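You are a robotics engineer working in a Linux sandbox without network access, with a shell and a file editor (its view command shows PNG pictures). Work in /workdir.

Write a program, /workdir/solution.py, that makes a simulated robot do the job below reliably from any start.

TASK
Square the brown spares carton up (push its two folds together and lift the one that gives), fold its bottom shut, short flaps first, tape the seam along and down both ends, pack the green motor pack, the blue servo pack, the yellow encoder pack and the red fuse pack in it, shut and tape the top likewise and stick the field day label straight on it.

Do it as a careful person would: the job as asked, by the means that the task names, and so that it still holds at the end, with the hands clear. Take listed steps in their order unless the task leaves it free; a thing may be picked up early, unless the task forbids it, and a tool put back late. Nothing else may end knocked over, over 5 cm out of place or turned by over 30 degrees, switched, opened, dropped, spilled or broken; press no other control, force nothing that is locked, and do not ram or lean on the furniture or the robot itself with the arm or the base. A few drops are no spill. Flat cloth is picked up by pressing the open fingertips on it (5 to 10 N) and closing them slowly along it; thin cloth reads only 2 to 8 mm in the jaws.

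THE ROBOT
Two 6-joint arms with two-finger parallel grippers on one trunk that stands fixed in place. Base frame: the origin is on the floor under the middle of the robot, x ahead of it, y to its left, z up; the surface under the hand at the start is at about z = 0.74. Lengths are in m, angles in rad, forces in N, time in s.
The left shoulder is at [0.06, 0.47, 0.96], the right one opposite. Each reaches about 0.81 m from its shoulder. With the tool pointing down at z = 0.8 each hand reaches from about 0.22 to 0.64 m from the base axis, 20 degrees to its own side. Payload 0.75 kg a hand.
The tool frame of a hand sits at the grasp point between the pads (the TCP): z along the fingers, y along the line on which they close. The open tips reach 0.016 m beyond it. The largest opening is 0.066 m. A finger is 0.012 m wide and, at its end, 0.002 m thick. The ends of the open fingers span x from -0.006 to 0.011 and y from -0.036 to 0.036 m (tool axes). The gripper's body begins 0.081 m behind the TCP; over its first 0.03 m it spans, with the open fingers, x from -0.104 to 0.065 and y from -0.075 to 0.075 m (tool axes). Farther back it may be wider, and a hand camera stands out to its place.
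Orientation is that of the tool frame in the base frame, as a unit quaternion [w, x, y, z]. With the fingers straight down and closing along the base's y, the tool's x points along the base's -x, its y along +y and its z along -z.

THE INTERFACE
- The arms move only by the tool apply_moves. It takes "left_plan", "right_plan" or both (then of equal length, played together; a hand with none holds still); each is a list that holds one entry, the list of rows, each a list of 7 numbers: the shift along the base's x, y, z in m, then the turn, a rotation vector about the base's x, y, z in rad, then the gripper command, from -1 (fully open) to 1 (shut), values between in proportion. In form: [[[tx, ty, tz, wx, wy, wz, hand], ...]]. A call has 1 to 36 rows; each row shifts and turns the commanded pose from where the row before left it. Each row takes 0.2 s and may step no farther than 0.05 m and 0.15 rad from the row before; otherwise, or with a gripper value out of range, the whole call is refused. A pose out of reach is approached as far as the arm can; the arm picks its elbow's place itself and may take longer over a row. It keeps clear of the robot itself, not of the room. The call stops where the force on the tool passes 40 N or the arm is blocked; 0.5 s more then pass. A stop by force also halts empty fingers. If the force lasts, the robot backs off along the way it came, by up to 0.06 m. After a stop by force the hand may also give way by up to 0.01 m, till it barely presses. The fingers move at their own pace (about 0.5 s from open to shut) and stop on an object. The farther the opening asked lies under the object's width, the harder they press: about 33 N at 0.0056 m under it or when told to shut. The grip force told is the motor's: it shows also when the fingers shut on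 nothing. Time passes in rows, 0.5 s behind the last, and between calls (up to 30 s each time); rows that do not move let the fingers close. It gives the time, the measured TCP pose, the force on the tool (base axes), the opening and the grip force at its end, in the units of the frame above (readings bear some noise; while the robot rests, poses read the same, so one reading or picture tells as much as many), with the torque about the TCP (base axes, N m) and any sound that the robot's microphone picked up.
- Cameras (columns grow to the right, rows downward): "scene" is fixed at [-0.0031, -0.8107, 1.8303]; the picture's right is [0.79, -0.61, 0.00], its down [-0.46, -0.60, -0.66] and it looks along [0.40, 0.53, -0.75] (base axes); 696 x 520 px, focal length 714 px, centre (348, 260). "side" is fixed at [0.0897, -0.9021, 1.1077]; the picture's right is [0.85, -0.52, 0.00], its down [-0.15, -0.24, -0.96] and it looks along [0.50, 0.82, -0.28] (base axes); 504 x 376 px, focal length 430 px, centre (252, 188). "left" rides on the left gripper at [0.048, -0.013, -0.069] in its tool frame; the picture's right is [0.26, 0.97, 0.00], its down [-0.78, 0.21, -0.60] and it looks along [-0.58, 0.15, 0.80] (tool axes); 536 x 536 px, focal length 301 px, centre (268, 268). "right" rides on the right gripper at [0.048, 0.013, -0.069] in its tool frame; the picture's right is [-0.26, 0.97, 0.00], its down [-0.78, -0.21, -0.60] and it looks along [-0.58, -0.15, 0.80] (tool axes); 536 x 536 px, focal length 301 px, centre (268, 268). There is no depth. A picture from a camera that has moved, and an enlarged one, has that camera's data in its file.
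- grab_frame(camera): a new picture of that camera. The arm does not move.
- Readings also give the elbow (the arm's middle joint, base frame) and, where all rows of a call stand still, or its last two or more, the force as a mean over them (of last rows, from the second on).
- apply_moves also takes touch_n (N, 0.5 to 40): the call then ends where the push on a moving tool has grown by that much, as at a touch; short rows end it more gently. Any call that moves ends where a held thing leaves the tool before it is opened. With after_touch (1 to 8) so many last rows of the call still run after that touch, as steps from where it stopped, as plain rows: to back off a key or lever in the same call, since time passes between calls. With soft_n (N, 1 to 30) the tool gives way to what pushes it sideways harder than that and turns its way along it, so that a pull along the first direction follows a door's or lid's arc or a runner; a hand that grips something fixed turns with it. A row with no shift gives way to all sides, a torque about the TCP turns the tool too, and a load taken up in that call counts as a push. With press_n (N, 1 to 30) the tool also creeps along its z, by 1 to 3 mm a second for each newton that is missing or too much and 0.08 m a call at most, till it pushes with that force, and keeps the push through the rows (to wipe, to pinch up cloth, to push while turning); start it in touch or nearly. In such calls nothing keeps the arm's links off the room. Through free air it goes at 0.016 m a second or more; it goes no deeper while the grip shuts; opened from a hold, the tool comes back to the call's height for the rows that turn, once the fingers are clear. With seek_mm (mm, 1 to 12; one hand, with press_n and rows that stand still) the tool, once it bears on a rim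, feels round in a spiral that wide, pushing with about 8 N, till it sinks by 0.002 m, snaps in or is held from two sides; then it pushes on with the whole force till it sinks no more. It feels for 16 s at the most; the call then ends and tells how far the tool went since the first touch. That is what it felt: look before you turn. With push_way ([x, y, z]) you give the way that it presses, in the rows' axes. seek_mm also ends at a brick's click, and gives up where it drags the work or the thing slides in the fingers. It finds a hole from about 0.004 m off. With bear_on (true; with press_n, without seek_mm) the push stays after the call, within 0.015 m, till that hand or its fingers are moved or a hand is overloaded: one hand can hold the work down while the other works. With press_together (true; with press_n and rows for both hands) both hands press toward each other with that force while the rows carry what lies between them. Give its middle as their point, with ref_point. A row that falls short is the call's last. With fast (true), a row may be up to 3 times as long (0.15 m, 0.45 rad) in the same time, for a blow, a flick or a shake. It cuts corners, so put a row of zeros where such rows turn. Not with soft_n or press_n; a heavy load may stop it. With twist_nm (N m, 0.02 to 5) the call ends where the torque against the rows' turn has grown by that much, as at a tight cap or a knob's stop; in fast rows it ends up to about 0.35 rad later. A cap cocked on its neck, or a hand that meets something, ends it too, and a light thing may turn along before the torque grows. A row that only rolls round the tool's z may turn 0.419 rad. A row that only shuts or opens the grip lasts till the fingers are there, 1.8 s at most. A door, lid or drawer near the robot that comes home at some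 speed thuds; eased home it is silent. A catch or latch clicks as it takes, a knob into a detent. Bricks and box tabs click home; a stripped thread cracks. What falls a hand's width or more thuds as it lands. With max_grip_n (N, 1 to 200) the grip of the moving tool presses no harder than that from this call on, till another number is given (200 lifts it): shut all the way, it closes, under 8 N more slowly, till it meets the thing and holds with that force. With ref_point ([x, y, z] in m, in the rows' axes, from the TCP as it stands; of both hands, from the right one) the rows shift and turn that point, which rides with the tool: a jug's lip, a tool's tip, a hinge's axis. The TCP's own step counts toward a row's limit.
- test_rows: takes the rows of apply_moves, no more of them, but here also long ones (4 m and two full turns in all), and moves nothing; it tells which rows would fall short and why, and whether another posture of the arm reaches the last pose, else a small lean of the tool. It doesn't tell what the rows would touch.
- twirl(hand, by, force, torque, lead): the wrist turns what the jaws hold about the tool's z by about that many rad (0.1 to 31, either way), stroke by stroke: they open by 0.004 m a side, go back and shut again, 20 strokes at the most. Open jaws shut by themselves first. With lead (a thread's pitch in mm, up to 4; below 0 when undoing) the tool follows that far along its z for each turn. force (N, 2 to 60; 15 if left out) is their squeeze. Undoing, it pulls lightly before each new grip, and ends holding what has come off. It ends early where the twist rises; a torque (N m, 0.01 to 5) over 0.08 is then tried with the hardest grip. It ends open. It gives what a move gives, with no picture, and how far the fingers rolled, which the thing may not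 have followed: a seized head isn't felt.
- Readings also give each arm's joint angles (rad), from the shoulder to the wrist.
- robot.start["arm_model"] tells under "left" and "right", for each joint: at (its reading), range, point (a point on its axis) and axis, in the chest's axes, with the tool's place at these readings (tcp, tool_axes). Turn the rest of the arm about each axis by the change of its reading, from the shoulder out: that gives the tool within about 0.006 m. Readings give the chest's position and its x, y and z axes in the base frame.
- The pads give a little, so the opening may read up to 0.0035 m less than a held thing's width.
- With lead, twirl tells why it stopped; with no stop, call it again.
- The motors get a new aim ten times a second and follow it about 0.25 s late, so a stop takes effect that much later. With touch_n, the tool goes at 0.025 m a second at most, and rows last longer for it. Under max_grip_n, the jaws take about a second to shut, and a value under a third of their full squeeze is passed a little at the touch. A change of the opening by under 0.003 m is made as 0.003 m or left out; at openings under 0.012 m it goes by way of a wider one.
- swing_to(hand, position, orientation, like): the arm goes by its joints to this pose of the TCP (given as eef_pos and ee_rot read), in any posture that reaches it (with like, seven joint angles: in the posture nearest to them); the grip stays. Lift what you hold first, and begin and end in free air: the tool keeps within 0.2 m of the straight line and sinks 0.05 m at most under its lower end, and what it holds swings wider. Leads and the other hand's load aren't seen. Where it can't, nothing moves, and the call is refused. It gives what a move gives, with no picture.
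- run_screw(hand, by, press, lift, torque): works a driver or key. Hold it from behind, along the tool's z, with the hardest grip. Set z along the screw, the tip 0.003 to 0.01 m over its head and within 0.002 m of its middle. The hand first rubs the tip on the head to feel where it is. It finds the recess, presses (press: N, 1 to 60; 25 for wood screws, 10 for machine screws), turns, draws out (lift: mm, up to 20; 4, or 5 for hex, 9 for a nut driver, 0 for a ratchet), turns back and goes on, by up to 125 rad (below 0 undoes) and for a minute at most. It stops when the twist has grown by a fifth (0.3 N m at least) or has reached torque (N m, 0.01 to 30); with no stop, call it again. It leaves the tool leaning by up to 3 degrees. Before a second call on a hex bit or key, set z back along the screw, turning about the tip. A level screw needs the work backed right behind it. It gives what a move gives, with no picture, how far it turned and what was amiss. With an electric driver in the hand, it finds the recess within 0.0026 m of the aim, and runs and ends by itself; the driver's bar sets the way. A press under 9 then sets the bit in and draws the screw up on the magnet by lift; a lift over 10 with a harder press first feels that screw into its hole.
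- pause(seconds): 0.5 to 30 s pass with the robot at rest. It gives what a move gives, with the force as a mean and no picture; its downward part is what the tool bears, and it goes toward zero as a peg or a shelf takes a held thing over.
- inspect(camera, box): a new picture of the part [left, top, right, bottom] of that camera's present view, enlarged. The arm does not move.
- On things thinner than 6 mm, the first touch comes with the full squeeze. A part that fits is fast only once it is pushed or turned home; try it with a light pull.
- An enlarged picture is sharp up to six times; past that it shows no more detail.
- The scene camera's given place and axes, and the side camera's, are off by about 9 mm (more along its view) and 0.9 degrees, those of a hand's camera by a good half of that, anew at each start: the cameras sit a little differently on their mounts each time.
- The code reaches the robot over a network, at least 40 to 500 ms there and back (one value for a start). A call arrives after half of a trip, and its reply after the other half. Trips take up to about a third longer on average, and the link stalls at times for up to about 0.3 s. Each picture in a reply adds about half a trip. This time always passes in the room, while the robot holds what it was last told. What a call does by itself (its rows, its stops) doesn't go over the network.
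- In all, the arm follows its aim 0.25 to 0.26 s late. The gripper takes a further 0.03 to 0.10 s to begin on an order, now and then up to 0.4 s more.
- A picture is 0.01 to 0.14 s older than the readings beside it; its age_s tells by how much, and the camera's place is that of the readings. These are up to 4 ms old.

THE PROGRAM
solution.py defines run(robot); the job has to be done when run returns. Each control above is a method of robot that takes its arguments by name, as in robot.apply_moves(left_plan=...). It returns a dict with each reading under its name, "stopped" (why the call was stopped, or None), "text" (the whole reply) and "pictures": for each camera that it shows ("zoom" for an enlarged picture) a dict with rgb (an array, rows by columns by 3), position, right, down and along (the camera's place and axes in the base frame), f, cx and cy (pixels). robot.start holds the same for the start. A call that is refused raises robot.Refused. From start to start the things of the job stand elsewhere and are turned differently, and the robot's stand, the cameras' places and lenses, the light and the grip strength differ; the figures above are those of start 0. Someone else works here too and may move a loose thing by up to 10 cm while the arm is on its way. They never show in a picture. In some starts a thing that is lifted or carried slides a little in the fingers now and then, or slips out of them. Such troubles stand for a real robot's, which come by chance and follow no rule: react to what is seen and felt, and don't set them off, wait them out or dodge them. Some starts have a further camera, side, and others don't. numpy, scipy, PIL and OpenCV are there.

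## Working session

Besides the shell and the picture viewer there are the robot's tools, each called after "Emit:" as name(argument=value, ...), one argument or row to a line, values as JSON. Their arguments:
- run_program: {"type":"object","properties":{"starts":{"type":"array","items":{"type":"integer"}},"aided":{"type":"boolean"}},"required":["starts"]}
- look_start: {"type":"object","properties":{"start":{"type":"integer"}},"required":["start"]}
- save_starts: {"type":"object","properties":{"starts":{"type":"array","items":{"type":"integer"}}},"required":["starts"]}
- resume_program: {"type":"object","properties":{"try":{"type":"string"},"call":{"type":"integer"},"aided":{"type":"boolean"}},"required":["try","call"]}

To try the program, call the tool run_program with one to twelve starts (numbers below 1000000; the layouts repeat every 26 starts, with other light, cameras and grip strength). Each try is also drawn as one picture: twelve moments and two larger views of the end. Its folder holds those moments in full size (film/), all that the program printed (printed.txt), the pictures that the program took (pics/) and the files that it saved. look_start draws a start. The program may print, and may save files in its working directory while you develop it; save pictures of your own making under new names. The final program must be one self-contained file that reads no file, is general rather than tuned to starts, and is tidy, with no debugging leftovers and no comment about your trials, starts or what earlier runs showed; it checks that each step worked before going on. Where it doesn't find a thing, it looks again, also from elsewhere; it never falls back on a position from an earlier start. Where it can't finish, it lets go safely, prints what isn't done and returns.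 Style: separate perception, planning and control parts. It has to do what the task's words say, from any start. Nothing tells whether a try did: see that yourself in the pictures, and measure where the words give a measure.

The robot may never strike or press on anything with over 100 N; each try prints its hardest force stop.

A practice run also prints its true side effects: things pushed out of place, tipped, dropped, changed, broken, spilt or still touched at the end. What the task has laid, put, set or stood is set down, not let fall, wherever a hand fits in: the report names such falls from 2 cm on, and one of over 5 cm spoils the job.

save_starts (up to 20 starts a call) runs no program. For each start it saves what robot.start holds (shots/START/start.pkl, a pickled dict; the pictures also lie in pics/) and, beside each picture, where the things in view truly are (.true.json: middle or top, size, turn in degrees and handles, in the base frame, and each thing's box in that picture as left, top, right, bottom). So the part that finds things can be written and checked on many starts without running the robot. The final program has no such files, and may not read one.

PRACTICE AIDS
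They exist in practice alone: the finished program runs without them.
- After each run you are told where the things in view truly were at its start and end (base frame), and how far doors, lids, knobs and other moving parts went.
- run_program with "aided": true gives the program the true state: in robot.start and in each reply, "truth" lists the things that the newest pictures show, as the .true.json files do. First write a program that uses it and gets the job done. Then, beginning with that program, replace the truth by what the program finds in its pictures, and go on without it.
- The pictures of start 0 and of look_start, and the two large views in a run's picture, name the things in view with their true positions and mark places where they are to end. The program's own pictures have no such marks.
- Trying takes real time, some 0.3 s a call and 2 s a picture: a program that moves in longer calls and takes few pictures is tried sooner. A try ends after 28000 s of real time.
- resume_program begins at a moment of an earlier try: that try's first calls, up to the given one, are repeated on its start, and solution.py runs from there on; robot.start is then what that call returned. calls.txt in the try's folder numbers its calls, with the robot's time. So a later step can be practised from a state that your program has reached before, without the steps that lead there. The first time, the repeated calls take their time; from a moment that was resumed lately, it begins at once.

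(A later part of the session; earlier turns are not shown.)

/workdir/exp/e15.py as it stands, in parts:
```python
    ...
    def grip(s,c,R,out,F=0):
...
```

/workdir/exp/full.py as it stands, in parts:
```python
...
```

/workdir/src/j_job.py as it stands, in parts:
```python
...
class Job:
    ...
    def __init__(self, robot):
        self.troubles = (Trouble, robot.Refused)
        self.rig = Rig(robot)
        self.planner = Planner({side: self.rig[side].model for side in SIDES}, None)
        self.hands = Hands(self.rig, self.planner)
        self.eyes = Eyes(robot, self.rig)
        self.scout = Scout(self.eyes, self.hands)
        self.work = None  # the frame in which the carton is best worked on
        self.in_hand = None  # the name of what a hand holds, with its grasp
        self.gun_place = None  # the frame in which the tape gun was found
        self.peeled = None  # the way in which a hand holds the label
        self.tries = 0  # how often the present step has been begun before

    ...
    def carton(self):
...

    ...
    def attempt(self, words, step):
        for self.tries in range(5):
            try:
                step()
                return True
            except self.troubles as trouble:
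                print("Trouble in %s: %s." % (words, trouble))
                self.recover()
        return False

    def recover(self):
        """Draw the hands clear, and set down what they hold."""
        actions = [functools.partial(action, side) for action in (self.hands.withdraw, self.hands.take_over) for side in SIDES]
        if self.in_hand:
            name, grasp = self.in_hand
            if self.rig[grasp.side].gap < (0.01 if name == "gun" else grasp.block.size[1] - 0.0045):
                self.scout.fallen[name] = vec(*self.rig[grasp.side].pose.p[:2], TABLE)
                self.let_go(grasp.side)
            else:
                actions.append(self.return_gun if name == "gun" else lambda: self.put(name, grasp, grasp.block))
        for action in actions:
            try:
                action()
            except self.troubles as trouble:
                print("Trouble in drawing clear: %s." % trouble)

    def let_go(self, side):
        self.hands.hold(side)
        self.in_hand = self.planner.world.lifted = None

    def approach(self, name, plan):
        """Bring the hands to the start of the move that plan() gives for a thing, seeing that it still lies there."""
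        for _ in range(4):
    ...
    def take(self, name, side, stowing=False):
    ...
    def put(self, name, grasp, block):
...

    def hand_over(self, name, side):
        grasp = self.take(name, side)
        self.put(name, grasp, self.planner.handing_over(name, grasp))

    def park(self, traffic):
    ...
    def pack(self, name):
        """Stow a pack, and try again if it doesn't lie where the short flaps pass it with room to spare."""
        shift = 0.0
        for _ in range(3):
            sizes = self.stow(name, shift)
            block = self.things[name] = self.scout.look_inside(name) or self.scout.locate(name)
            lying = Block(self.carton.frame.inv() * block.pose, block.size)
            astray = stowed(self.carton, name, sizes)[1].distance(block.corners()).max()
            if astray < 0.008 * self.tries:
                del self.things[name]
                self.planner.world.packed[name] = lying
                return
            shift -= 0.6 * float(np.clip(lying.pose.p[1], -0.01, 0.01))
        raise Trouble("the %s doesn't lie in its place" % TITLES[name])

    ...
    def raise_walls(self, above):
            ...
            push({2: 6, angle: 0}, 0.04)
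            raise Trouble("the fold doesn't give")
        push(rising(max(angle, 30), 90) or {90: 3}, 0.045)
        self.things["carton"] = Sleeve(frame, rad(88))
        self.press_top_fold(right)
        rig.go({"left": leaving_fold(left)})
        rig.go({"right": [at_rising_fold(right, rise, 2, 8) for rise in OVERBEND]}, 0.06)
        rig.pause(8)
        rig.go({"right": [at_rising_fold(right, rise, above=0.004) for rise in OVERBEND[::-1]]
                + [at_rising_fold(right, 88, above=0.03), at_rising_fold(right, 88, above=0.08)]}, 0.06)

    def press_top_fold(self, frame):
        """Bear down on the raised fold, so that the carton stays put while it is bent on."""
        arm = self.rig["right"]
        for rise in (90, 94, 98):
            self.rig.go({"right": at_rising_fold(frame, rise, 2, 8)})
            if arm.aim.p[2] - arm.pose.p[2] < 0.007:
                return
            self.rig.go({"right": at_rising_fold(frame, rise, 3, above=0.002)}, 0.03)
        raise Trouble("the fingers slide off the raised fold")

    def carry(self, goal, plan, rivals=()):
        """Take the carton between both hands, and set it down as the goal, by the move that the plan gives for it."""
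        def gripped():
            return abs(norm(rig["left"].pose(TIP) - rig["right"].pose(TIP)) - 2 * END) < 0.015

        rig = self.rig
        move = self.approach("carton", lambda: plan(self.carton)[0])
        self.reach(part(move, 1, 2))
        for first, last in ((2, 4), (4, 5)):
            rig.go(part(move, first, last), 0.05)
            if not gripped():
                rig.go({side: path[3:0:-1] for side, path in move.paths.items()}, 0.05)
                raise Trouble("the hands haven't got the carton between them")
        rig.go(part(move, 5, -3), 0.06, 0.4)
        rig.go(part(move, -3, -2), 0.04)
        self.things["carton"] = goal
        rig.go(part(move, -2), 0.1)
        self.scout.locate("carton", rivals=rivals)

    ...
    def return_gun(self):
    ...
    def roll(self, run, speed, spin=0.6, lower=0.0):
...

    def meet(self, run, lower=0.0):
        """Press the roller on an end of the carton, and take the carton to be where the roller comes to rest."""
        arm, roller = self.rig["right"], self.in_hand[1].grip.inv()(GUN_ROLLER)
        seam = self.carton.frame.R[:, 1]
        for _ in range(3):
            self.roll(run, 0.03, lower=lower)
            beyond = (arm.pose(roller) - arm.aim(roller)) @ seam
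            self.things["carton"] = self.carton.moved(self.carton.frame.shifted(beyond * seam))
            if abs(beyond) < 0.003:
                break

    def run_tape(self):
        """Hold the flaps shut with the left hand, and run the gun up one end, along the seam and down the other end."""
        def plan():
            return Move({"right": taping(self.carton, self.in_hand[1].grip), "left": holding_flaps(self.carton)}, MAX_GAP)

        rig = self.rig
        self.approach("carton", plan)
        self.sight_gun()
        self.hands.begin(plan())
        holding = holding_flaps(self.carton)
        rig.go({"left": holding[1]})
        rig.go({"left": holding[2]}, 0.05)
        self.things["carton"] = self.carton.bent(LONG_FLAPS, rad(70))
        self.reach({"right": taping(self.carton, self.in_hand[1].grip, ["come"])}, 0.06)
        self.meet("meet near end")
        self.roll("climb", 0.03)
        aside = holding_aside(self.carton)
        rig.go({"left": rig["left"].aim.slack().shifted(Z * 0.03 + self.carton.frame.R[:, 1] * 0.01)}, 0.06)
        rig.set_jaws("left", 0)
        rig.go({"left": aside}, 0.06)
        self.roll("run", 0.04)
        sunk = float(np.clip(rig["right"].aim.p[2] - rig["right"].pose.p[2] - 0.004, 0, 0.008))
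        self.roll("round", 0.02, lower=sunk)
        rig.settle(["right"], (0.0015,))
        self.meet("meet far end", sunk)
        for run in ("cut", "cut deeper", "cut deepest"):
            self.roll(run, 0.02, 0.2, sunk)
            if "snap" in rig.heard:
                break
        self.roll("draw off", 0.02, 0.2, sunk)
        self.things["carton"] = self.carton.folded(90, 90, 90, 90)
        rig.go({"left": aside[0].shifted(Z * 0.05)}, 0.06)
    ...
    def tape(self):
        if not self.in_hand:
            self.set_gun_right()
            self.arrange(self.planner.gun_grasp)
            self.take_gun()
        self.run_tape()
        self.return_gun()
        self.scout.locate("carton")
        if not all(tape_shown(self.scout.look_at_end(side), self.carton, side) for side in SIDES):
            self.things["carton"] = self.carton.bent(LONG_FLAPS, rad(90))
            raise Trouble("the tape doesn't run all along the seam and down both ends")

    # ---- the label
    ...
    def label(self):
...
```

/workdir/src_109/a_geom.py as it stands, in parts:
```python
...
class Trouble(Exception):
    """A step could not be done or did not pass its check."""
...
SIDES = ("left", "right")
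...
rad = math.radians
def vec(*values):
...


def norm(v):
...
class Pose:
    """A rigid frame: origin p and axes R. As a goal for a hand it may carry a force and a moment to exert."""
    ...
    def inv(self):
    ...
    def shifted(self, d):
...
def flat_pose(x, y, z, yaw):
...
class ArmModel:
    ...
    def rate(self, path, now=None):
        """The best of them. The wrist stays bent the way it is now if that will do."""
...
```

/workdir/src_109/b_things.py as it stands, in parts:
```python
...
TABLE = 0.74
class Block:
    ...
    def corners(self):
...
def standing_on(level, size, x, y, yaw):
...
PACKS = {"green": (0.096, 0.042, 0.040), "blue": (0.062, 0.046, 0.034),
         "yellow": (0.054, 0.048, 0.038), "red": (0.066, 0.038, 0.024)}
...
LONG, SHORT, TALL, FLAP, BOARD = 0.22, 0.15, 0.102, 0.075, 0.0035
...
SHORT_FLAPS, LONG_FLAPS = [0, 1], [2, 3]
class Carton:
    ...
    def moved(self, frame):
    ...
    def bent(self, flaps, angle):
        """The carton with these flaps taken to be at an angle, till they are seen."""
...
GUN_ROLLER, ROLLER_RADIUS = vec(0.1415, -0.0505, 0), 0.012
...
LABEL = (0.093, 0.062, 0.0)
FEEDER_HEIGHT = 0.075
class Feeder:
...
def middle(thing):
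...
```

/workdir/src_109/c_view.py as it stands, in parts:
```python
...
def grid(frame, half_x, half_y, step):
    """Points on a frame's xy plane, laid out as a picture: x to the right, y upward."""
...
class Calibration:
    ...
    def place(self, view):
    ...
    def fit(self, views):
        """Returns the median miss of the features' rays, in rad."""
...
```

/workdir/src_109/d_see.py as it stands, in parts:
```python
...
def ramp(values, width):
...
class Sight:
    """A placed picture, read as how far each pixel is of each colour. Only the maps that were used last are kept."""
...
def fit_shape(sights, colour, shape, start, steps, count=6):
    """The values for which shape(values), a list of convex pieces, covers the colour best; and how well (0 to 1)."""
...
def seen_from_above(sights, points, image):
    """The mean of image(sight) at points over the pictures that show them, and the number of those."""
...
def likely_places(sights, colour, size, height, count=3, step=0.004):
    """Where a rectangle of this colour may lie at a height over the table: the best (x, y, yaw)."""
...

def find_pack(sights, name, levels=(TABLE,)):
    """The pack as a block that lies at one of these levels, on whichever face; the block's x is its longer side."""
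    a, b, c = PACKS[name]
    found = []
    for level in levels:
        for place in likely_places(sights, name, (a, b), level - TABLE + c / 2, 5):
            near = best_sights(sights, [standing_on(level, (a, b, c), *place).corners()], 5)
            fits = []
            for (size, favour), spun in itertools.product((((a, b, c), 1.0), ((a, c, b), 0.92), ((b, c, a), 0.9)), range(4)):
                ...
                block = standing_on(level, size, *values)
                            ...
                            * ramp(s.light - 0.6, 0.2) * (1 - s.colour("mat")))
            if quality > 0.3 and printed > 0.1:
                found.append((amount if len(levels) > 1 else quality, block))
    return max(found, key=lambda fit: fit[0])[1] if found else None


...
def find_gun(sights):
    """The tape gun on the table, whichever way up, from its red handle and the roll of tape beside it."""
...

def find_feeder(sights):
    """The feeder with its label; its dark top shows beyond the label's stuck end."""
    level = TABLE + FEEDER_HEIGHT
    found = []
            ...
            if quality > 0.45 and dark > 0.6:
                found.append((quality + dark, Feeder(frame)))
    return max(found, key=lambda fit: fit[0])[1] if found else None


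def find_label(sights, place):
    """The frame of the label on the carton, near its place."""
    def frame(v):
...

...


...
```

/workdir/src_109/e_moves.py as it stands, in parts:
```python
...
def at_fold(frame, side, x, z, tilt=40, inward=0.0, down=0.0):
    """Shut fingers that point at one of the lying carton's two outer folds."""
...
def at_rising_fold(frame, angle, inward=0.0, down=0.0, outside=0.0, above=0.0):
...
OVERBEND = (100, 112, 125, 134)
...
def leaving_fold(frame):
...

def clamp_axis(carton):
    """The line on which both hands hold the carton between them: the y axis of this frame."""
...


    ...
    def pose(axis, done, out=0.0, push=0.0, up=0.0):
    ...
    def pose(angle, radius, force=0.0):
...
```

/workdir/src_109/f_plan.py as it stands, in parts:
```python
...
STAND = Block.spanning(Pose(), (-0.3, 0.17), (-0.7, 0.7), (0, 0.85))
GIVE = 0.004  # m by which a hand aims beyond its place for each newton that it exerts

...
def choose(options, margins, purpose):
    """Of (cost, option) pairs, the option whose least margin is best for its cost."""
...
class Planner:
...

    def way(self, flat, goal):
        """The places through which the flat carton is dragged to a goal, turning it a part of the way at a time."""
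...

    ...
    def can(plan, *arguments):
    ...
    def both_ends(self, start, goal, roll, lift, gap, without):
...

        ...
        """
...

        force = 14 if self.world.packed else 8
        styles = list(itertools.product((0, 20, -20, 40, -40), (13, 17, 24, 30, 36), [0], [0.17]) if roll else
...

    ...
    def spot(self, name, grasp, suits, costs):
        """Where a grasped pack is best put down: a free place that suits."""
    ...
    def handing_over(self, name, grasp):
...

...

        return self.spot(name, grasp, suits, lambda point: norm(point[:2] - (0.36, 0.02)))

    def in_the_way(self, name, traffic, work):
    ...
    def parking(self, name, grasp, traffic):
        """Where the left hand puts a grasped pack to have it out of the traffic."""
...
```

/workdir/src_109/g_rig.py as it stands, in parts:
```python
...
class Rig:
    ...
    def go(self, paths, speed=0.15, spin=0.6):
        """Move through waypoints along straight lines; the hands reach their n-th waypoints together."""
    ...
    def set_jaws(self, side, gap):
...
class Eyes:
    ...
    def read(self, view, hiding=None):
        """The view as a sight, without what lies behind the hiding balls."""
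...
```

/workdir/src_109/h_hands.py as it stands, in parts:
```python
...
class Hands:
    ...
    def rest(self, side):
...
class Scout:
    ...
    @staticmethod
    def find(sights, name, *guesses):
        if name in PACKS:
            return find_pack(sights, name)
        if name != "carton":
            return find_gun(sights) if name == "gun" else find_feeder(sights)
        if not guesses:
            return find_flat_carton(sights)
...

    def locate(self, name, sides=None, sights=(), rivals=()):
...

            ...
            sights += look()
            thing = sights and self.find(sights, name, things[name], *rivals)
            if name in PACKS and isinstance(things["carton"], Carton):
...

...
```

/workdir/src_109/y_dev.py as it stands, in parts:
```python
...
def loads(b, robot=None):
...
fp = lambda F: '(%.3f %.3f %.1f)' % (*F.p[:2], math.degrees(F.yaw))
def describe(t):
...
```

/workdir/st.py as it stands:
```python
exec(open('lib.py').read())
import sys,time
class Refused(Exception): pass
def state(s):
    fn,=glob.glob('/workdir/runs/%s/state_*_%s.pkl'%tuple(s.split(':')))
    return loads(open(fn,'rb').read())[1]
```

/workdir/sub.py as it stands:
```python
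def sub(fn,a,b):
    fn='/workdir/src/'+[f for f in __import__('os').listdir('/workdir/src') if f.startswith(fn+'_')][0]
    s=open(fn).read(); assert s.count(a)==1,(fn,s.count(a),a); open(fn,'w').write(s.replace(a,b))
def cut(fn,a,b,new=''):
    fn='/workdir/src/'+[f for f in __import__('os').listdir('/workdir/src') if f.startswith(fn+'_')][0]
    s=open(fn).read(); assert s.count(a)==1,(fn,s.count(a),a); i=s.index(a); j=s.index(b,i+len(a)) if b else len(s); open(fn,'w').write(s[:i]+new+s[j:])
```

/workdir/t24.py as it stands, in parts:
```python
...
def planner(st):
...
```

View /workdir/v/a.png

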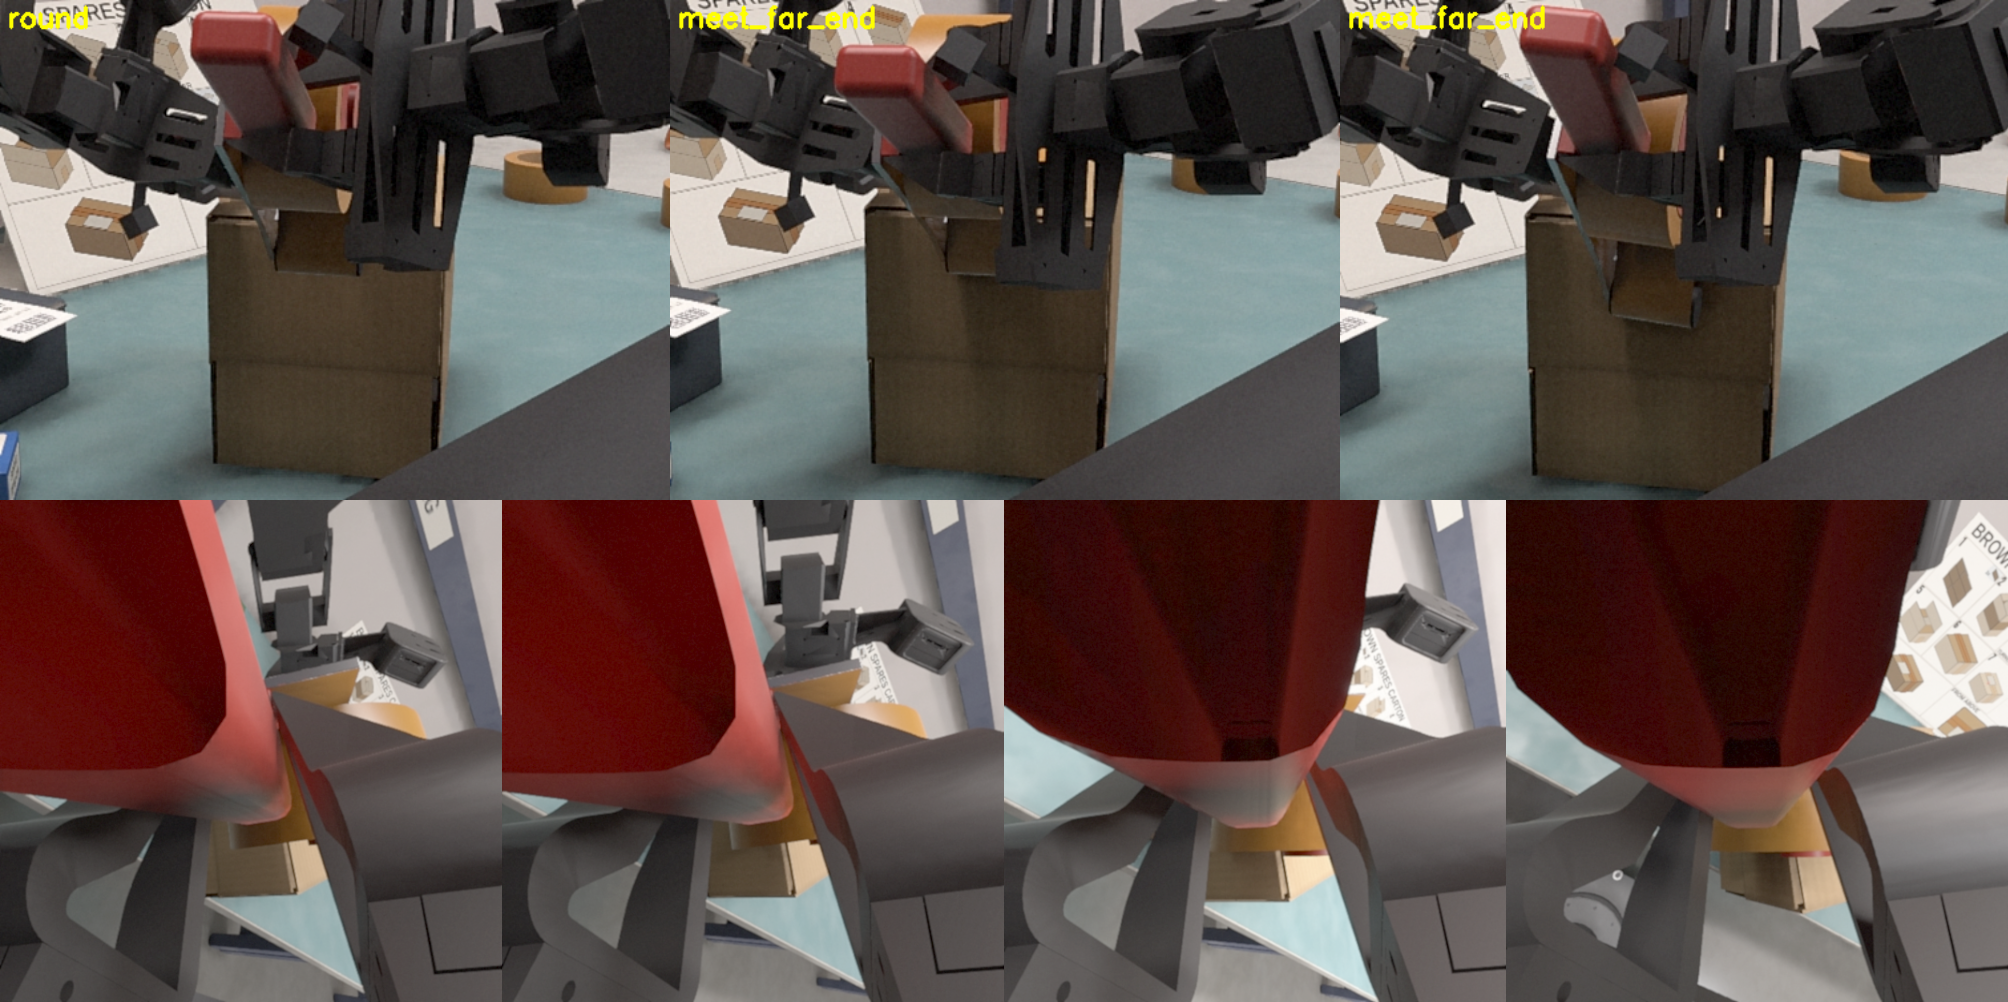

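```bash
cd /workdir; cat > /tmp/ed.py <<'E'
from sub import *
# perception priors
sub('d','''def find_pack(sights, name, levels=(TABLE,)):
    """The pack as a block that lies at one of these levels, on whichever face; the block's x is its longer side."""
    a, b, c = PACKS[name]
''','''def find_pack(sights, name, levels=(TABLE,), around=None):
    """The pack as a block that lies at one of these levels, on whichever face; the block's x is its longer side.

    Of look-alikes, one that lies around the given point is favoured.
    """
    a, b, c = PACKS[name]
''')
sub('d','''            if quality > 0.3 and printed > 0.1:
                found.append((amount if len(levels) > 1 else quality, block))
''','''            if quality > 0.3 and printed > 0.1 and math.dist(values[:2], place[:2]) < 0.05:
                off = 0 if around is None else math.dist(values[:2], around[:2])
                found.append((amount if len(levels) > 1 else quality - 1.5 * off, block))
''')
sub('d','''def find_feeder(sights):
    """The feeder with its label; its dark top shows beyond the label's stuck end."""
''','''def find_feeder(sights, guess=None):
    """The feeder with its label; its dark top shows beyond the label's stuck end. One like the guess is favoured."""
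''')
sub('d','''                found.append((quality + dark, Feeder(frame)))
''','''                unlike = np.dot(frame.gap(guess.frame), (1.5, 0.3)) if guess else 0
                found.append((quality + dark - unlike, Feeder(frame)))
''')
sub('h','''    def find(sights, name, *guesses):
        if name in PACKS:
            return find_pack(sights, name)
        if name != "carton":
            return find_gun(sights) if name == "gun" else find_feeder(sights)
''','''    def find(sights, name, around=None, *guesses):
        if name in PACKS:
            return find_pack(sights, name, (TABLE,), around)
        if name != "carton":
            return find_gun(sights) if name == "gun" else find_feeder(sights, *guesses)
''')
sub('h','self.find(sights, name, things[name], *rivals)','self.find(sights, name, target, things[name], *rivals)')
# sliding force
sub('f','force = 14 if self.world.packed else 8','force = 10 if self.world.packed else 8')
# handing over
sub('f','''        return self.spot(name, grasp, suits, lambda point: norm(point[:2] - (0.36, 0.02)))
''','''        return self.spot(name, grasp, suits, lambda point: norm((point - MIDDLE)[:2]))

    def blocking(self, name, side):
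        """The pack that lies nearest to the middle, if there is no room to hand this one over."""
        things = self.world.things
        if self.can(self.handing_over, name, self.grasp(name, side, things[name])):
            return None
        return min((other for other in PACKS if other in things and other != name), default=None,
                   key=lambda other: norm(middle(things[other]) - MIDDLE))
''')
sub('f','''GIVE = 0.004 ''','''MIDDLE = vec(0.36, 0.02, TABLE)  # where both hands reach the table well
GIVE = 0.004 ''')
sub('j','''    def hand_over(self, name, side):
        grasp = self.take(name, side)
''','''    def set_aside(self, name, traffic):
        grasp = self.take(name, "left")
        self.put(name, grasp, self.planner.parking(name, grasp, traffic))

    def hand_over(self, name, side):
        for _ in range(3):
            if other := self.planner.blocking(name, side):
                self.set_aside(other, np.array([(*MIDDLE, 0.15)]))
        grasp = self.take(name, side)
''')
sub('j','''                grasp = self.take(name, side)
                self.put(name, grasp, planner.parking(name, grasp, traffic))
''','''                self.set_aside(name, traffic)
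''')
# recovery
cut('j','''        actions = [functools.partial(action, side) for action in (self.hands.withdraw''','''    def let_go''','''        actions = [functools.partial(action, side) for action in (self.hands.withdraw, self.hands.take_over) for side in SIDES]
        for action in actions + [self.unload] * 3:
            try:
                action()
            except self.troubles as trouble:
                print("Trouble in drawing clear: %s." % trouble)

    def unload(self):
        """Put back what a hand has taken, unless the jaws have lost it."""
        if self.in_hand:
            name, grasp = self.in_hand
            if self.rig[grasp.side].gap < (0.01 if name == "gun" else grasp.block.size[1] - 0.0045):
                self.scout.fallen[name] = vec(*self.rig[grasp.side].pose.p[:2], TABLE)
                self.let_go(grasp.side)
            elif name == "gun":
                self.return_gun()
            else:
                self.put(name, grasp, grasp.block)

''')
sub('j','for self.tries in range(5):','for self.tries in range(7):')
sub('j','if astray < 0.008 * self.tries:','if astray < 0.008 * min(self.tries, 3):')
# wedged fingers
cut('j','''        rig.go({"right": [at_rising_fold(right, rise, above=0.004) for rise in OVERBEND[::-1]]''','''    def press_top_fold''','''        rig.go({"right": [at_rising_fold(right, rise, above=0.004) for rise in OVERBEND[::-1]]}, 0.06)
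        self.leave_top_fold(right)

''')
sub('j','''    def carry(self, goal''','''    def leave_top_fold(self, frame):
        """Lift the right fingers off. If they don't part, they are wedged in the fold, and the left ones strip it off."""
        rig = self.rig
        rig.go({"right": at_rising_fold(frame, 88, above=0.03)}, 0.06)
        rig.set_jaws("right", 0.016)
        stripping = holding_top_wall(frame) if rig["right"].gap < 0.006 else []
        if stripping:
            rig.go({"left": stripping}, 0.08)
        rig.go({"right": at_rising_fold(frame, 88, above=0.08)}, 0.06)
        if stripping:
            rig.go({"left": stripping[::-1]}, 0.08)

    def carry(self, goal''')
sub('e','''def clamp_axis(carton):''','''def holding_top_wall(frame):
    return [at_fold(frame, "left", x, SHORT + z) for x, z in ((-0.2, 0.06), (0, 0.06), (0, 0.003))]


def clamp_axis(carton):''')
# taping
cut('j','''    def meet(self, run''','''    def run_tape''','''    def meet(self, run, lower=0.0):
        """Press the roller on an end of the carton, and take the carton to be where the roller comes to rest.

        Once the gun pries the jaws apart, it is not the carton that lets the hand go on.
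        """
        arm, roller = self.rig["right"], self.in_hand[1].grip.inv()(GUN_ROLLER)
        seam, gap = self.carton.frame.R[:, 1], arm.gap
        for _ in range(3):
            self.roll(run, 0.03, lower=lower)
            beyond = (arm.pose(roller) - arm.aim(roller)) @ seam
            self.things["carton"] = self.carton.moved(self.carton.frame.shifted(beyond * seam))
            if abs(beyond) < 0.003 or arm.gap > gap + 0.0009:
                break

''')
sub('j','''        self.meet("meet near end")
        self.roll("climb", 0.03)
''','''        seen = self.carton.frame
        self.meet("meet near end")
        self.roll("climb", 0.03)
        self.things["carton"] = self.carton.moved(seen * Pose(Y * min(seen.inv()(self.carton.frame.p)[1], 0.003)))
''')
sub('j','''rig["right"].pose.p[2] - 0.004, 0, 0.008))
''','''rig["right"].pose.p[2] - 0.004, 0, 0.008))
        sunk += (0, -0.006, 0.005)[self.mistaped % 3]
''')
sub('j','''            self.things["carton"] = self.carton.bent(LONG_FLAPS, rad(90))
            raise Trouble("the tape''','''            self.things["carton"] = self.carton.bent(LONG_FLAPS, rad(90))
            self.mistaped += 1
            raise Trouble("the tape''')
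sub('j','''        self.tries = 0  #''','''        self.mistaped = 0  # how often a strip of tape has come out wrong; the next one is run a little differently
        self.tries = 0  #''')
E
PYTHONPATH=. python3 /tmp/ed.py; cat mk.sh; cat > t64.py <<'E'
import re,glob,sys,math
for d in sorted(glob.glob('runs/10[49]_*')):
    L=open(d+'/log.txt').read().split('\n'); seen=None; s=''; met=[]
    for l in L:
        m=re.match(r'# (find_carton|met) +carton\((\S+) (\S+) (\S+)\)',l)
        if 'find_held_gun' in l: met=[]; G=[]
        if 'meet/roll' in l: G.append(l.split(' g')[-1][:2])
        if not m: continue
        x,y,a=map(float,m.groups()[1:]); a=math.radians(a)
        if m.group(1)=='met': met.append(round(1000*(-(x-seen[0])*math.sin(a)+(y-seen[1])*math.cos(a))))
        else:
            if met: s+=' %s end%+d g%s |'%(met,round(1000*(-(x-seen[0])*math.sin(a)+(y-seen[1])*math.cos(a))),','.join(G)); met=[]
            seen=x,y
    print(d[5:],s)
E
python3 t64.py
```

```text
#!/bin/bash
# mk.sh exp/file.py : dev build
cd /workdir; cat src/[a-x]_*.py src/y_dev.py $1 > solution.py; python3 -m py_compile solution.py
104_start27  [-2, -22] end-5 g22,22,22,22 | [-7, -22] end-8 g22,22,22 |
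104_start29 
104_start31 
104_start42  [3, -51] end+0 g22,22,22,22 | [-2, -12] end-7 g22,22,22 | [-2, -17] end-7 g22,22,22 |
104_start44 
104_start45 
104_start47 
104_start49  [-1, -5] end+1 g22,22,22 | [0, -8] end-1 g22,22,22 |
104_start51 
109_start52  [0, -4] end+1 g22,22,22,22 | [2, -5] end-1 g22,22,22 |
109_start53  [-2, -7] end+1 g22,22,22,22,22 | [1, -4] end-1 g22,22,22 |
109_start54  [-1, -1] end+0 g22,22 | [1, -8] end+0 g22,22,22 |
109_start55  [15, -17] end+1 g23,23,24,22,23,24 | [13, -13] end-2 g23,23,23,22,23,24 | [12, -14] end-1 g23,23,23,22,23,24 | [14, -12] end+2 g22,23,23,22,23,24 | [15, -9] end-1 g23,23,24,23,23,24 |
109_start56  [1, -2] end-1 g22,22,22 | [-3, -4] end-1 g22,22 |
109_start57  [-3, -3] end+0 g22,22,22 | [-1, -1] end-1 g22,22 |
109_start58 
109_start59  [0, -5] end-1 g22,22,22 |
109_start60  [0, -5] end-2 g22,22,22 | [-1, -4] end-3 g22,22,22 |
109_start61 
```

```bash
cd /workdir; cat > /tmp/ed.py <<'E'
from sub import *
sub('j','''            self.roll(run, 0.03, lower=lower)
            beyond''','''            self.roll(run, 0.03, lower=lower)
            if arm.gap > gap + 0.0009:
                break
            beyond''')
sub('j','if abs(beyond) < 0.003 or arm.gap > gap + 0.0009:','if abs(beyond) < 0.003:')
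E
PYTHONPATH=. python3 /tmp/ed.py; cat lib.py | head -8; cat > t65.py <<'E'
exec(open('st.py').read())
def S(f):
    V,a,r=loads(open(f,'rb').read()); return [Sight(v,g) for v,g in V],a,r
s,a,r=S('runs/109_start58/f_081_find_pack.pkl'); print(describe(find_pack(s,'green')), describe(find_pack(s,'green',(TABLE,),vec(0.418,0.34,0.76))))
J=state('109_start54:812'); s,a,r=S('runs/109_start54/f_922_find_feeder.pkl'); print(describe(find_feeder(s)),describe(find_feeder(s,J.things['feeder'])))
J=state('109_start59:399'); t=time.time(); print({n:describe(b) for n,b in J.things.items()}); o=J.planner.blocking('green','left'); print(o,time.time()-t)
g=J.planner.grasp(o,'left',J.things[o]); b=J.planner.parking(o,g,np.array([(*MIDDLE,0.15)])); print(describe(b)); J.things[o]=b; print(J.planner.blocking('green','left'),time.time()-t)
for r in ('109_start61:205','109_start52','109_start53','109_start54','109_start57','109_start60'):
    if ':' not in r: r+=':'+sorted(glob.glob('runs/%s/state_03_*'%r))[0].split('_')[-1][:-4]
    J=state(r); F=J.carton.frame; print(r,fp(F),J.planner.models['left'].rate(leaving_fold(F)[-1:]+holding_top_wall(F))[0])
E
python3 t65.py & python3 dry2.py 5 2>&1 | tail -5; wait
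```

```text
import glob,re
for f in sorted(glob.glob('/workdir/src/[a-y]_*.py')): exec(open(f).read())
def gridded(im,hx,hy,step,every=0.01,c=(0,0)):
    im=im.copy()
    for x in np.arange(math.ceil((c[0]-hx)/every)*every,c[0]+hx,every):
        u=int(round((x-c[0]+hx)/step)); cv2.line(im,(u,0),(u,8),(255,255,0),1); cv2.putText(im,'%d'%round(x*1000),(u-10,20),0,0.33,(255,255,0))
        for y in np.arange(math.ceil((c[1]-hy)/every)*every,c[1]+hy,every):
            v=int(round((hy-y+c[1])/step)); im[max(v-1,0):v+1,max(u-1,0):u+1]=(255,255,0); cv2.putText(im,'%d'%round(y*1000),(0,v+3),0,0.33,(255,255,0))
block(0.421 0.339 -20.6) h0.040 block(0.421 0.339 -20.6) h0.040
(0.605 0.051 -145.4) (0.605 0.051 -145.4)
{'green': 'block(0.362 0.257 -34.9) h0.040', 'blue': 'block(0.361 0.374 -17.1) h0.034', 'yellow': 'block(0.464 0.317 159.2) h0.038', 'red': 'block(0.367 0.080 -171.7) h0.024', 'carton': 'carton(0.398 -0.144 36.9) up [  0.   0. -52. -46.]', 'gun': '(0.614 -0.554 8.0) up1 z[-0.1  1.   0. ]', 'feeder': '(0.610 0.085 -28.7)'}
red 1.349031686782837
block(0.480 0.200 147.3) h0.024
None 3.0541696548461914
109_start61:205 (0.390 -0.163 -79.6) -0.9985626436258814
109_start52:162 (0.398 -0.143 -83.8) 0.17546331245351005
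109_start53:185 (0.445 -0.108 -90.1) -1.0003805159888848
109_start54:268 (0.417 -0.048 -84.9) 2.4757806638097533
109_start57:191 (0.410 -0.176 -90.5) -1.0319857704091584
109_start60:351 (0.349 -0.215 -92.6) -1.035911696007532
  File "<string>", line 112, in take
  File "<string>", line 88, in approach
  File "<string>", line 198, in stays
  File "<string>", line 187, in locate
ValueError: The truth value of an array with more than one element is ambiguous. Use a.any() or a.all()
```

```bash
cd /workdir; cat > /tmp/ed.py <<'E'
from sub import *
cut('d','''def find_feeder(sights, guess=None):''','''def find_label''','''def find_feeder(sights, guess=None):
    """The feeder with its label. Its dark top shows beyond the label's stuck end; a guess tells that end as well."""
    level = TABLE + FEEDER_HEIGHT
    found = []
    for place in likely_places(sights, "white", LABEL, FEEDER_HEIGHT, 5):
        (x, y, yaw), quality = fit_shape(sights, "white", lambda v: [standing_on(level, LABEL, *v).corners()], place,
                                         (0.004, 0.004, 0.08))
        for frame in (flat_pose(x, y, level, yaw + k) for k in (0, math.pi)):
            beyond = grid(frame * Pose((0.068, 0, 0)), 0.012, 0.025, 0.004)
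            dark = seen_from_above(sights, beyond, lambda s: ramp(0.7 - s.light, 0.2))[0].mean()
            distance, angle = frame.gap(guess.frame) if guess else (1, 0)
            if quality > 0.45 and angle < math.pi / 2 and (dark > 0.6 or distance < 0.015):
                found.append((quality + dark - 5 * distance, Feeder(frame)))
    return max(found, key=lambda fit: fit[0])[1] if found else None


''')
cut('e','def holding_top_wall(frame):','def clamp_axis','''def holding_top_wall(frame, x):
    """The left fingers keep the squared carton down, so far from its middle."""
    return [at_fold(frame, "left", -0.22, SHORT + 0.04), at_fold(frame, "left", x, SHORT + 0.03, 55),
            at_fold(frame, "left", x, SHORT + 0.003, 55, down=2)]


''')
sub('j','''stripping = holding_top_wall(frame) if''','''stripping = self.planner.stripping(frame) if''')
sub('f','''    def way(self, flat, goal):''','''    def stripping(self, frame):
        """The left hand's path onto the squared carton, as near to the right hand as it reaches."""
        return choose([(-10 * x, holding_top_wall(frame, x)) for x in (0, -0.03, -0.06, -0.09)],
                      lambda path: [3 * self.models["left"].rate(path)[0]], "hold the carton down")

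    def way(self, flat, goal):''')
E
PYTHONPATH=. python3 /tmp/ed.py; grep -n "find" dry2.py | head; sed -i "s/J.planner.models\['left'\].rate(leaving_fold(F)\[-1:\]+holding_top_wall(F))\[0\]/J.planner.can(J.planner.stripping,F) and F.inv()(J.planner.stripping(F)[-1](TIP))/" t65.py; python3 t65.py
```

```text
22:Scout.sights=sights_; Job.sight_gun=lambda s:None; tape_shown=lambda *a:True; Scout.find=staticmethod(lambda s,n,g=None,*a:copy.copy(g)); shown_in_place=lambda *a:True
23:seen=set(); find_label=lambda s,p:p
24:def find_pack(s,n,levels):
block(0.421 0.339 -20.6) h0.040 block(0.421 0.339 -20.6) h0.040
(0.605 0.051 -145.4) (0.605 0.051 34.6)
{'green': 'block(0.362 0.257 -34.9) h0.040', 'blue': 'block(0.361 0.374 -17.1) h0.034', 'yellow': 'block(0.464 0.317 159.2) h0.038', 'red': 'block(0.367 0.080 -171.7) h0.024', 'carton': 'carton(0.398 -0.144 36.9) up [  0.   0. -52. -46.]', 'gun': '(0.614 -0.554 8.0) up1 z[-0.1  1.   0. ]', 'feeder': '(0.610 0.085 -28.7)'}
red 1.3642444610595703
block(0.480 0.200 147.3) h0.024
None 3.1001033782958984
109_start61:205 (0.390 -0.163 -79.6) [0.    0.    0.153]
109_start52:162 (0.398 -0.143 -83.8) [0.    0.    0.153]
109_start53:185 (0.445 -0.108 -90.1) [0.    0.    0.153]
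109_start54:268 (0.417 -0.048 -84.9) [0.    0.    0.153]
109_start57:191 (0.410 -0.176 -90.5) [0.    0.    0.153]
109_start60:351 (0.349 -0.215 -92.6) [-0.03  -0.     0.153]
```

```bash
cd /workdir; sed -i 's/lambda s,n,g=None,\*a:copy.copy(g)/lambda s,n,t=None,g=None,*a:copy.copy(g)/' dry2.py; (python3 dry2.py 5 2>&1 | tail -3) & for s in 53 56; do cut -c1-150 runs/109_start$s/printed.txt; grep "^#" runs/109_start$s/log.txt | awk '/STEP 8/{c=1} /STEP 12/{c=0} c' | grep -v levels | cut -c1-110; done; wait
```

```text
Trouble in making room: the jaws missed the blue pack.
Trouble in squaring the carton up: the fold doesn't give.
Trouble in packing the green pack: there is no room or no reach to take the green pack.
Trouble in packing the green pack: there is no room or no reach to take the green pack.
Trouble in packing the blue pack: stopped in row 5 (left hand): the held thing left the tool; the commanded pose is now the measured one.
done 876 1438.0
# STEP 8 packing the green pack 453
# find_pack green block(0.422 0.360 -16.9) h0.040 0.2s 
# find_pack green block(0.382 0.057 -96.3) h0.040 0.2s 
# find_pack green block(0.381 0.058 -96.3) h0.040 0.4s 
# find_pack green block(0.380 0.057 -97.5) h0.040 0.4s 
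# find_pack green block(0.380 0.055 82.8) h0.040 0.2s 
# TROUBLE a move of the right arm is out of reach
# find_pack green block(0.380 0.057 -97.5) h0.040 0.4s 
# find_pack green block(0.380 0.060 82.2) h0.040 0.4s 
# find_pack green block(0.380 0.058 82.5) h0.040 0.2s 
# find_carton  carton(0.424 -0.152 32.9) up [  0.   0. -54. -52.] 0.1s TRUE in [0.425, -0.146, 0.748] y-58.0 t
# find_pack green block(0.450 -0.130 123.9) h0.040 0.2s 
# STEP 9 packing the blue pack 536
# find_pack blue block(0.503 0.440 -4.4) h0.034 0.2s 
# TROUBLE stopped in row 5 (left hand): the held thing left the tool; the commanded pose is now the measured o
# find_pack blue block(0.500 0.442 175.8) h0.034 0.2s 
# find_pack blue block(0.383 0.037 171.0) h0.034 0.2s 
# find_pack blue block(0.381 0.036 171.3) h0.034 0.2s 
# find_carton  carton(0.429 -0.150 32.4) up [  0.   0. -54. -52.] 0.0s TRUE in [0.425, -0.146, 0.748] y-58.0 t
# find_carton  carton(0.427 -0.151 33.2) up [  0.   0. -54. -52.] 0.1s TRUE in [0.427, -0.145, 0.748] y-58.0 t
# find_pack blue block(0.397 -0.167 -58.5) h0.034 0.4s 
# STEP 10 packing the yellow pack 593
# find_pack yellow block(0.544 0.198 105.4) h0.038 0.2s 
# find_pack yellow block(0.384 0.037 -8.3) h0.038 0.2s 
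# find_pack yellow block(0.384 0.035 -7.9) h0.038 0.2s 
# find_carton  carton(0.424 -0.152 33.8) up [  0.   0. -54. -52.] 0.1s TRUE in [0.424, -0.147, 0.748] y-57.0 t
# find_pack yellow block(0.383 -0.176 32.8) h0.038 0.6s 
# find_pack yellow block(0.389 -0.175 -58.4) h0.038 0.2s 
# find_carton  carton(0.424 -0.152 33.9) up [  0.   0. -54. -52.] 0.1s TRUE in [0.424, -0.147, 0.748] y-57.0 t
# find_pack yellow block(0.382 -0.176 32.7) h0.038 0.6s 
# find_carton  carton(0.421 -0.153 34.2) up [  0.   0. -54. -52.] 0.1s TRUE in [0.422, -0.148, 0.748] y-57.0 t
# find_pack yellow block(0.397 -0.170 33.5) h0.038 0.6s 
# STEP 11 packing the red pack 657
# find_pack red block(0.512 0.272 -162.7) h0.024 0.2s 
# find_pack red block(0.361 0.058 81.3) h0.024 0.2s 
# find_pack red block(0.361 0.057 82.1) h0.024 0.2s 
# find_carton  carton(0.422 -0.154 33.9) up [  0.   0. -54. -52.] 0.1s TRUE in [0.422, -0.148, 0.748] y-57.0 t
# find_pack red block(0.452 -0.132 -144.9) h0.024 0.8s 
Trouble in making room: the jaws missed the red pack.
Trouble in making room: stopped in row 1 (left hand): the held thing left the tool; the commanded pose is now the measured one.
Trouble in making room: there is no room or no reach to take the red pack.
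Trouble in sticking the label on: stopped in row 4 (right hand): the arm was blocked (hand on something outside); the commanded pose is now the measur
done 884 1422.8
# STEP 8 packing the green pack 486
# find_pack green block(0.383 0.236 144.0) h0.040 0.2s 
# find_pack green block(0.342 0.057 79.7) h0.040 0.2s 
# find_pack green block(0.341 0.058 -100.2) h0.040 0.2s 
# find_carton  carton(0.405 -0.137 34.3) up [  0.   0. -54. -50.] 0.1s TRUE in [0.401, -0.139, 0.748] y-55.0 t
# find_pack green block(0.430 -0.119 -55.5) h0.040 0.3s 
# STEP 9 packing the blue pack 526
# find_pack blue block(0.502 0.277 155.5) h0.034 0.2s 
# find_pack blue block(0.342 0.059 -100.1) h0.034 0.2s 
# find_pack blue block(0.342 0.059 79.8) h0.034 0.2s 
# find_carton  carton(0.408 -0.136 34.3) up [  0.   0. -54. -50.] 0.1s TRUE in [0.403, -0.138, 0.748] y-55.0 t
# find_pack blue block(0.377 -0.152 -55.3) h0.034 0.4s 
# STEP 10 packing the yellow pack 569
# find_pack yellow block(0.457 0.127 -97.6) h0.038 0.2s 
# find_pack yellow block(0.344 0.055 78.3) h0.038 0.2s 
# find_pack yellow block(0.343 0.056 79.0) h0.038 0.2s 
# find_carton  carton(0.407 -0.136 34.3) up [  0.   0. -54. -50.] 0.1s TRUE in [0.403, -0.138, 0.748] y-55.0 t
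# find_pack yellow block(0.385 -0.150 34.3) h0.038 0.6s 
# STEP 11 packing the red pack 613
# find_pack red block(0.471 0.381 168.3) h0.024 0.2s 
# find_pack red block(0.344 0.057 79.3) h0.024 0.2s 
# find_pack red block(0.343 0.058 -100.3) h0.024 0.4s 
# find_carton  carton(0.409 -0.135 34.4) up [  0.   0. -54. -50.] 0.1s TRUE in [0.405, -0.136, 0.748] y-55.0 t
# find_pack red block(0.440 -0.114 34.4) h0.024 0.9s 
5 ok 1071 123 (-0.006, ['fold', 'bend']) (np.float64(0.27), ['tape', 'run_tape']) lrllr!r!llr!r!ll cpu42
```

```bash
cd /workdir; cp -r src src_111; ./mk.sh exp/full.py
```

```text
(no output)
```

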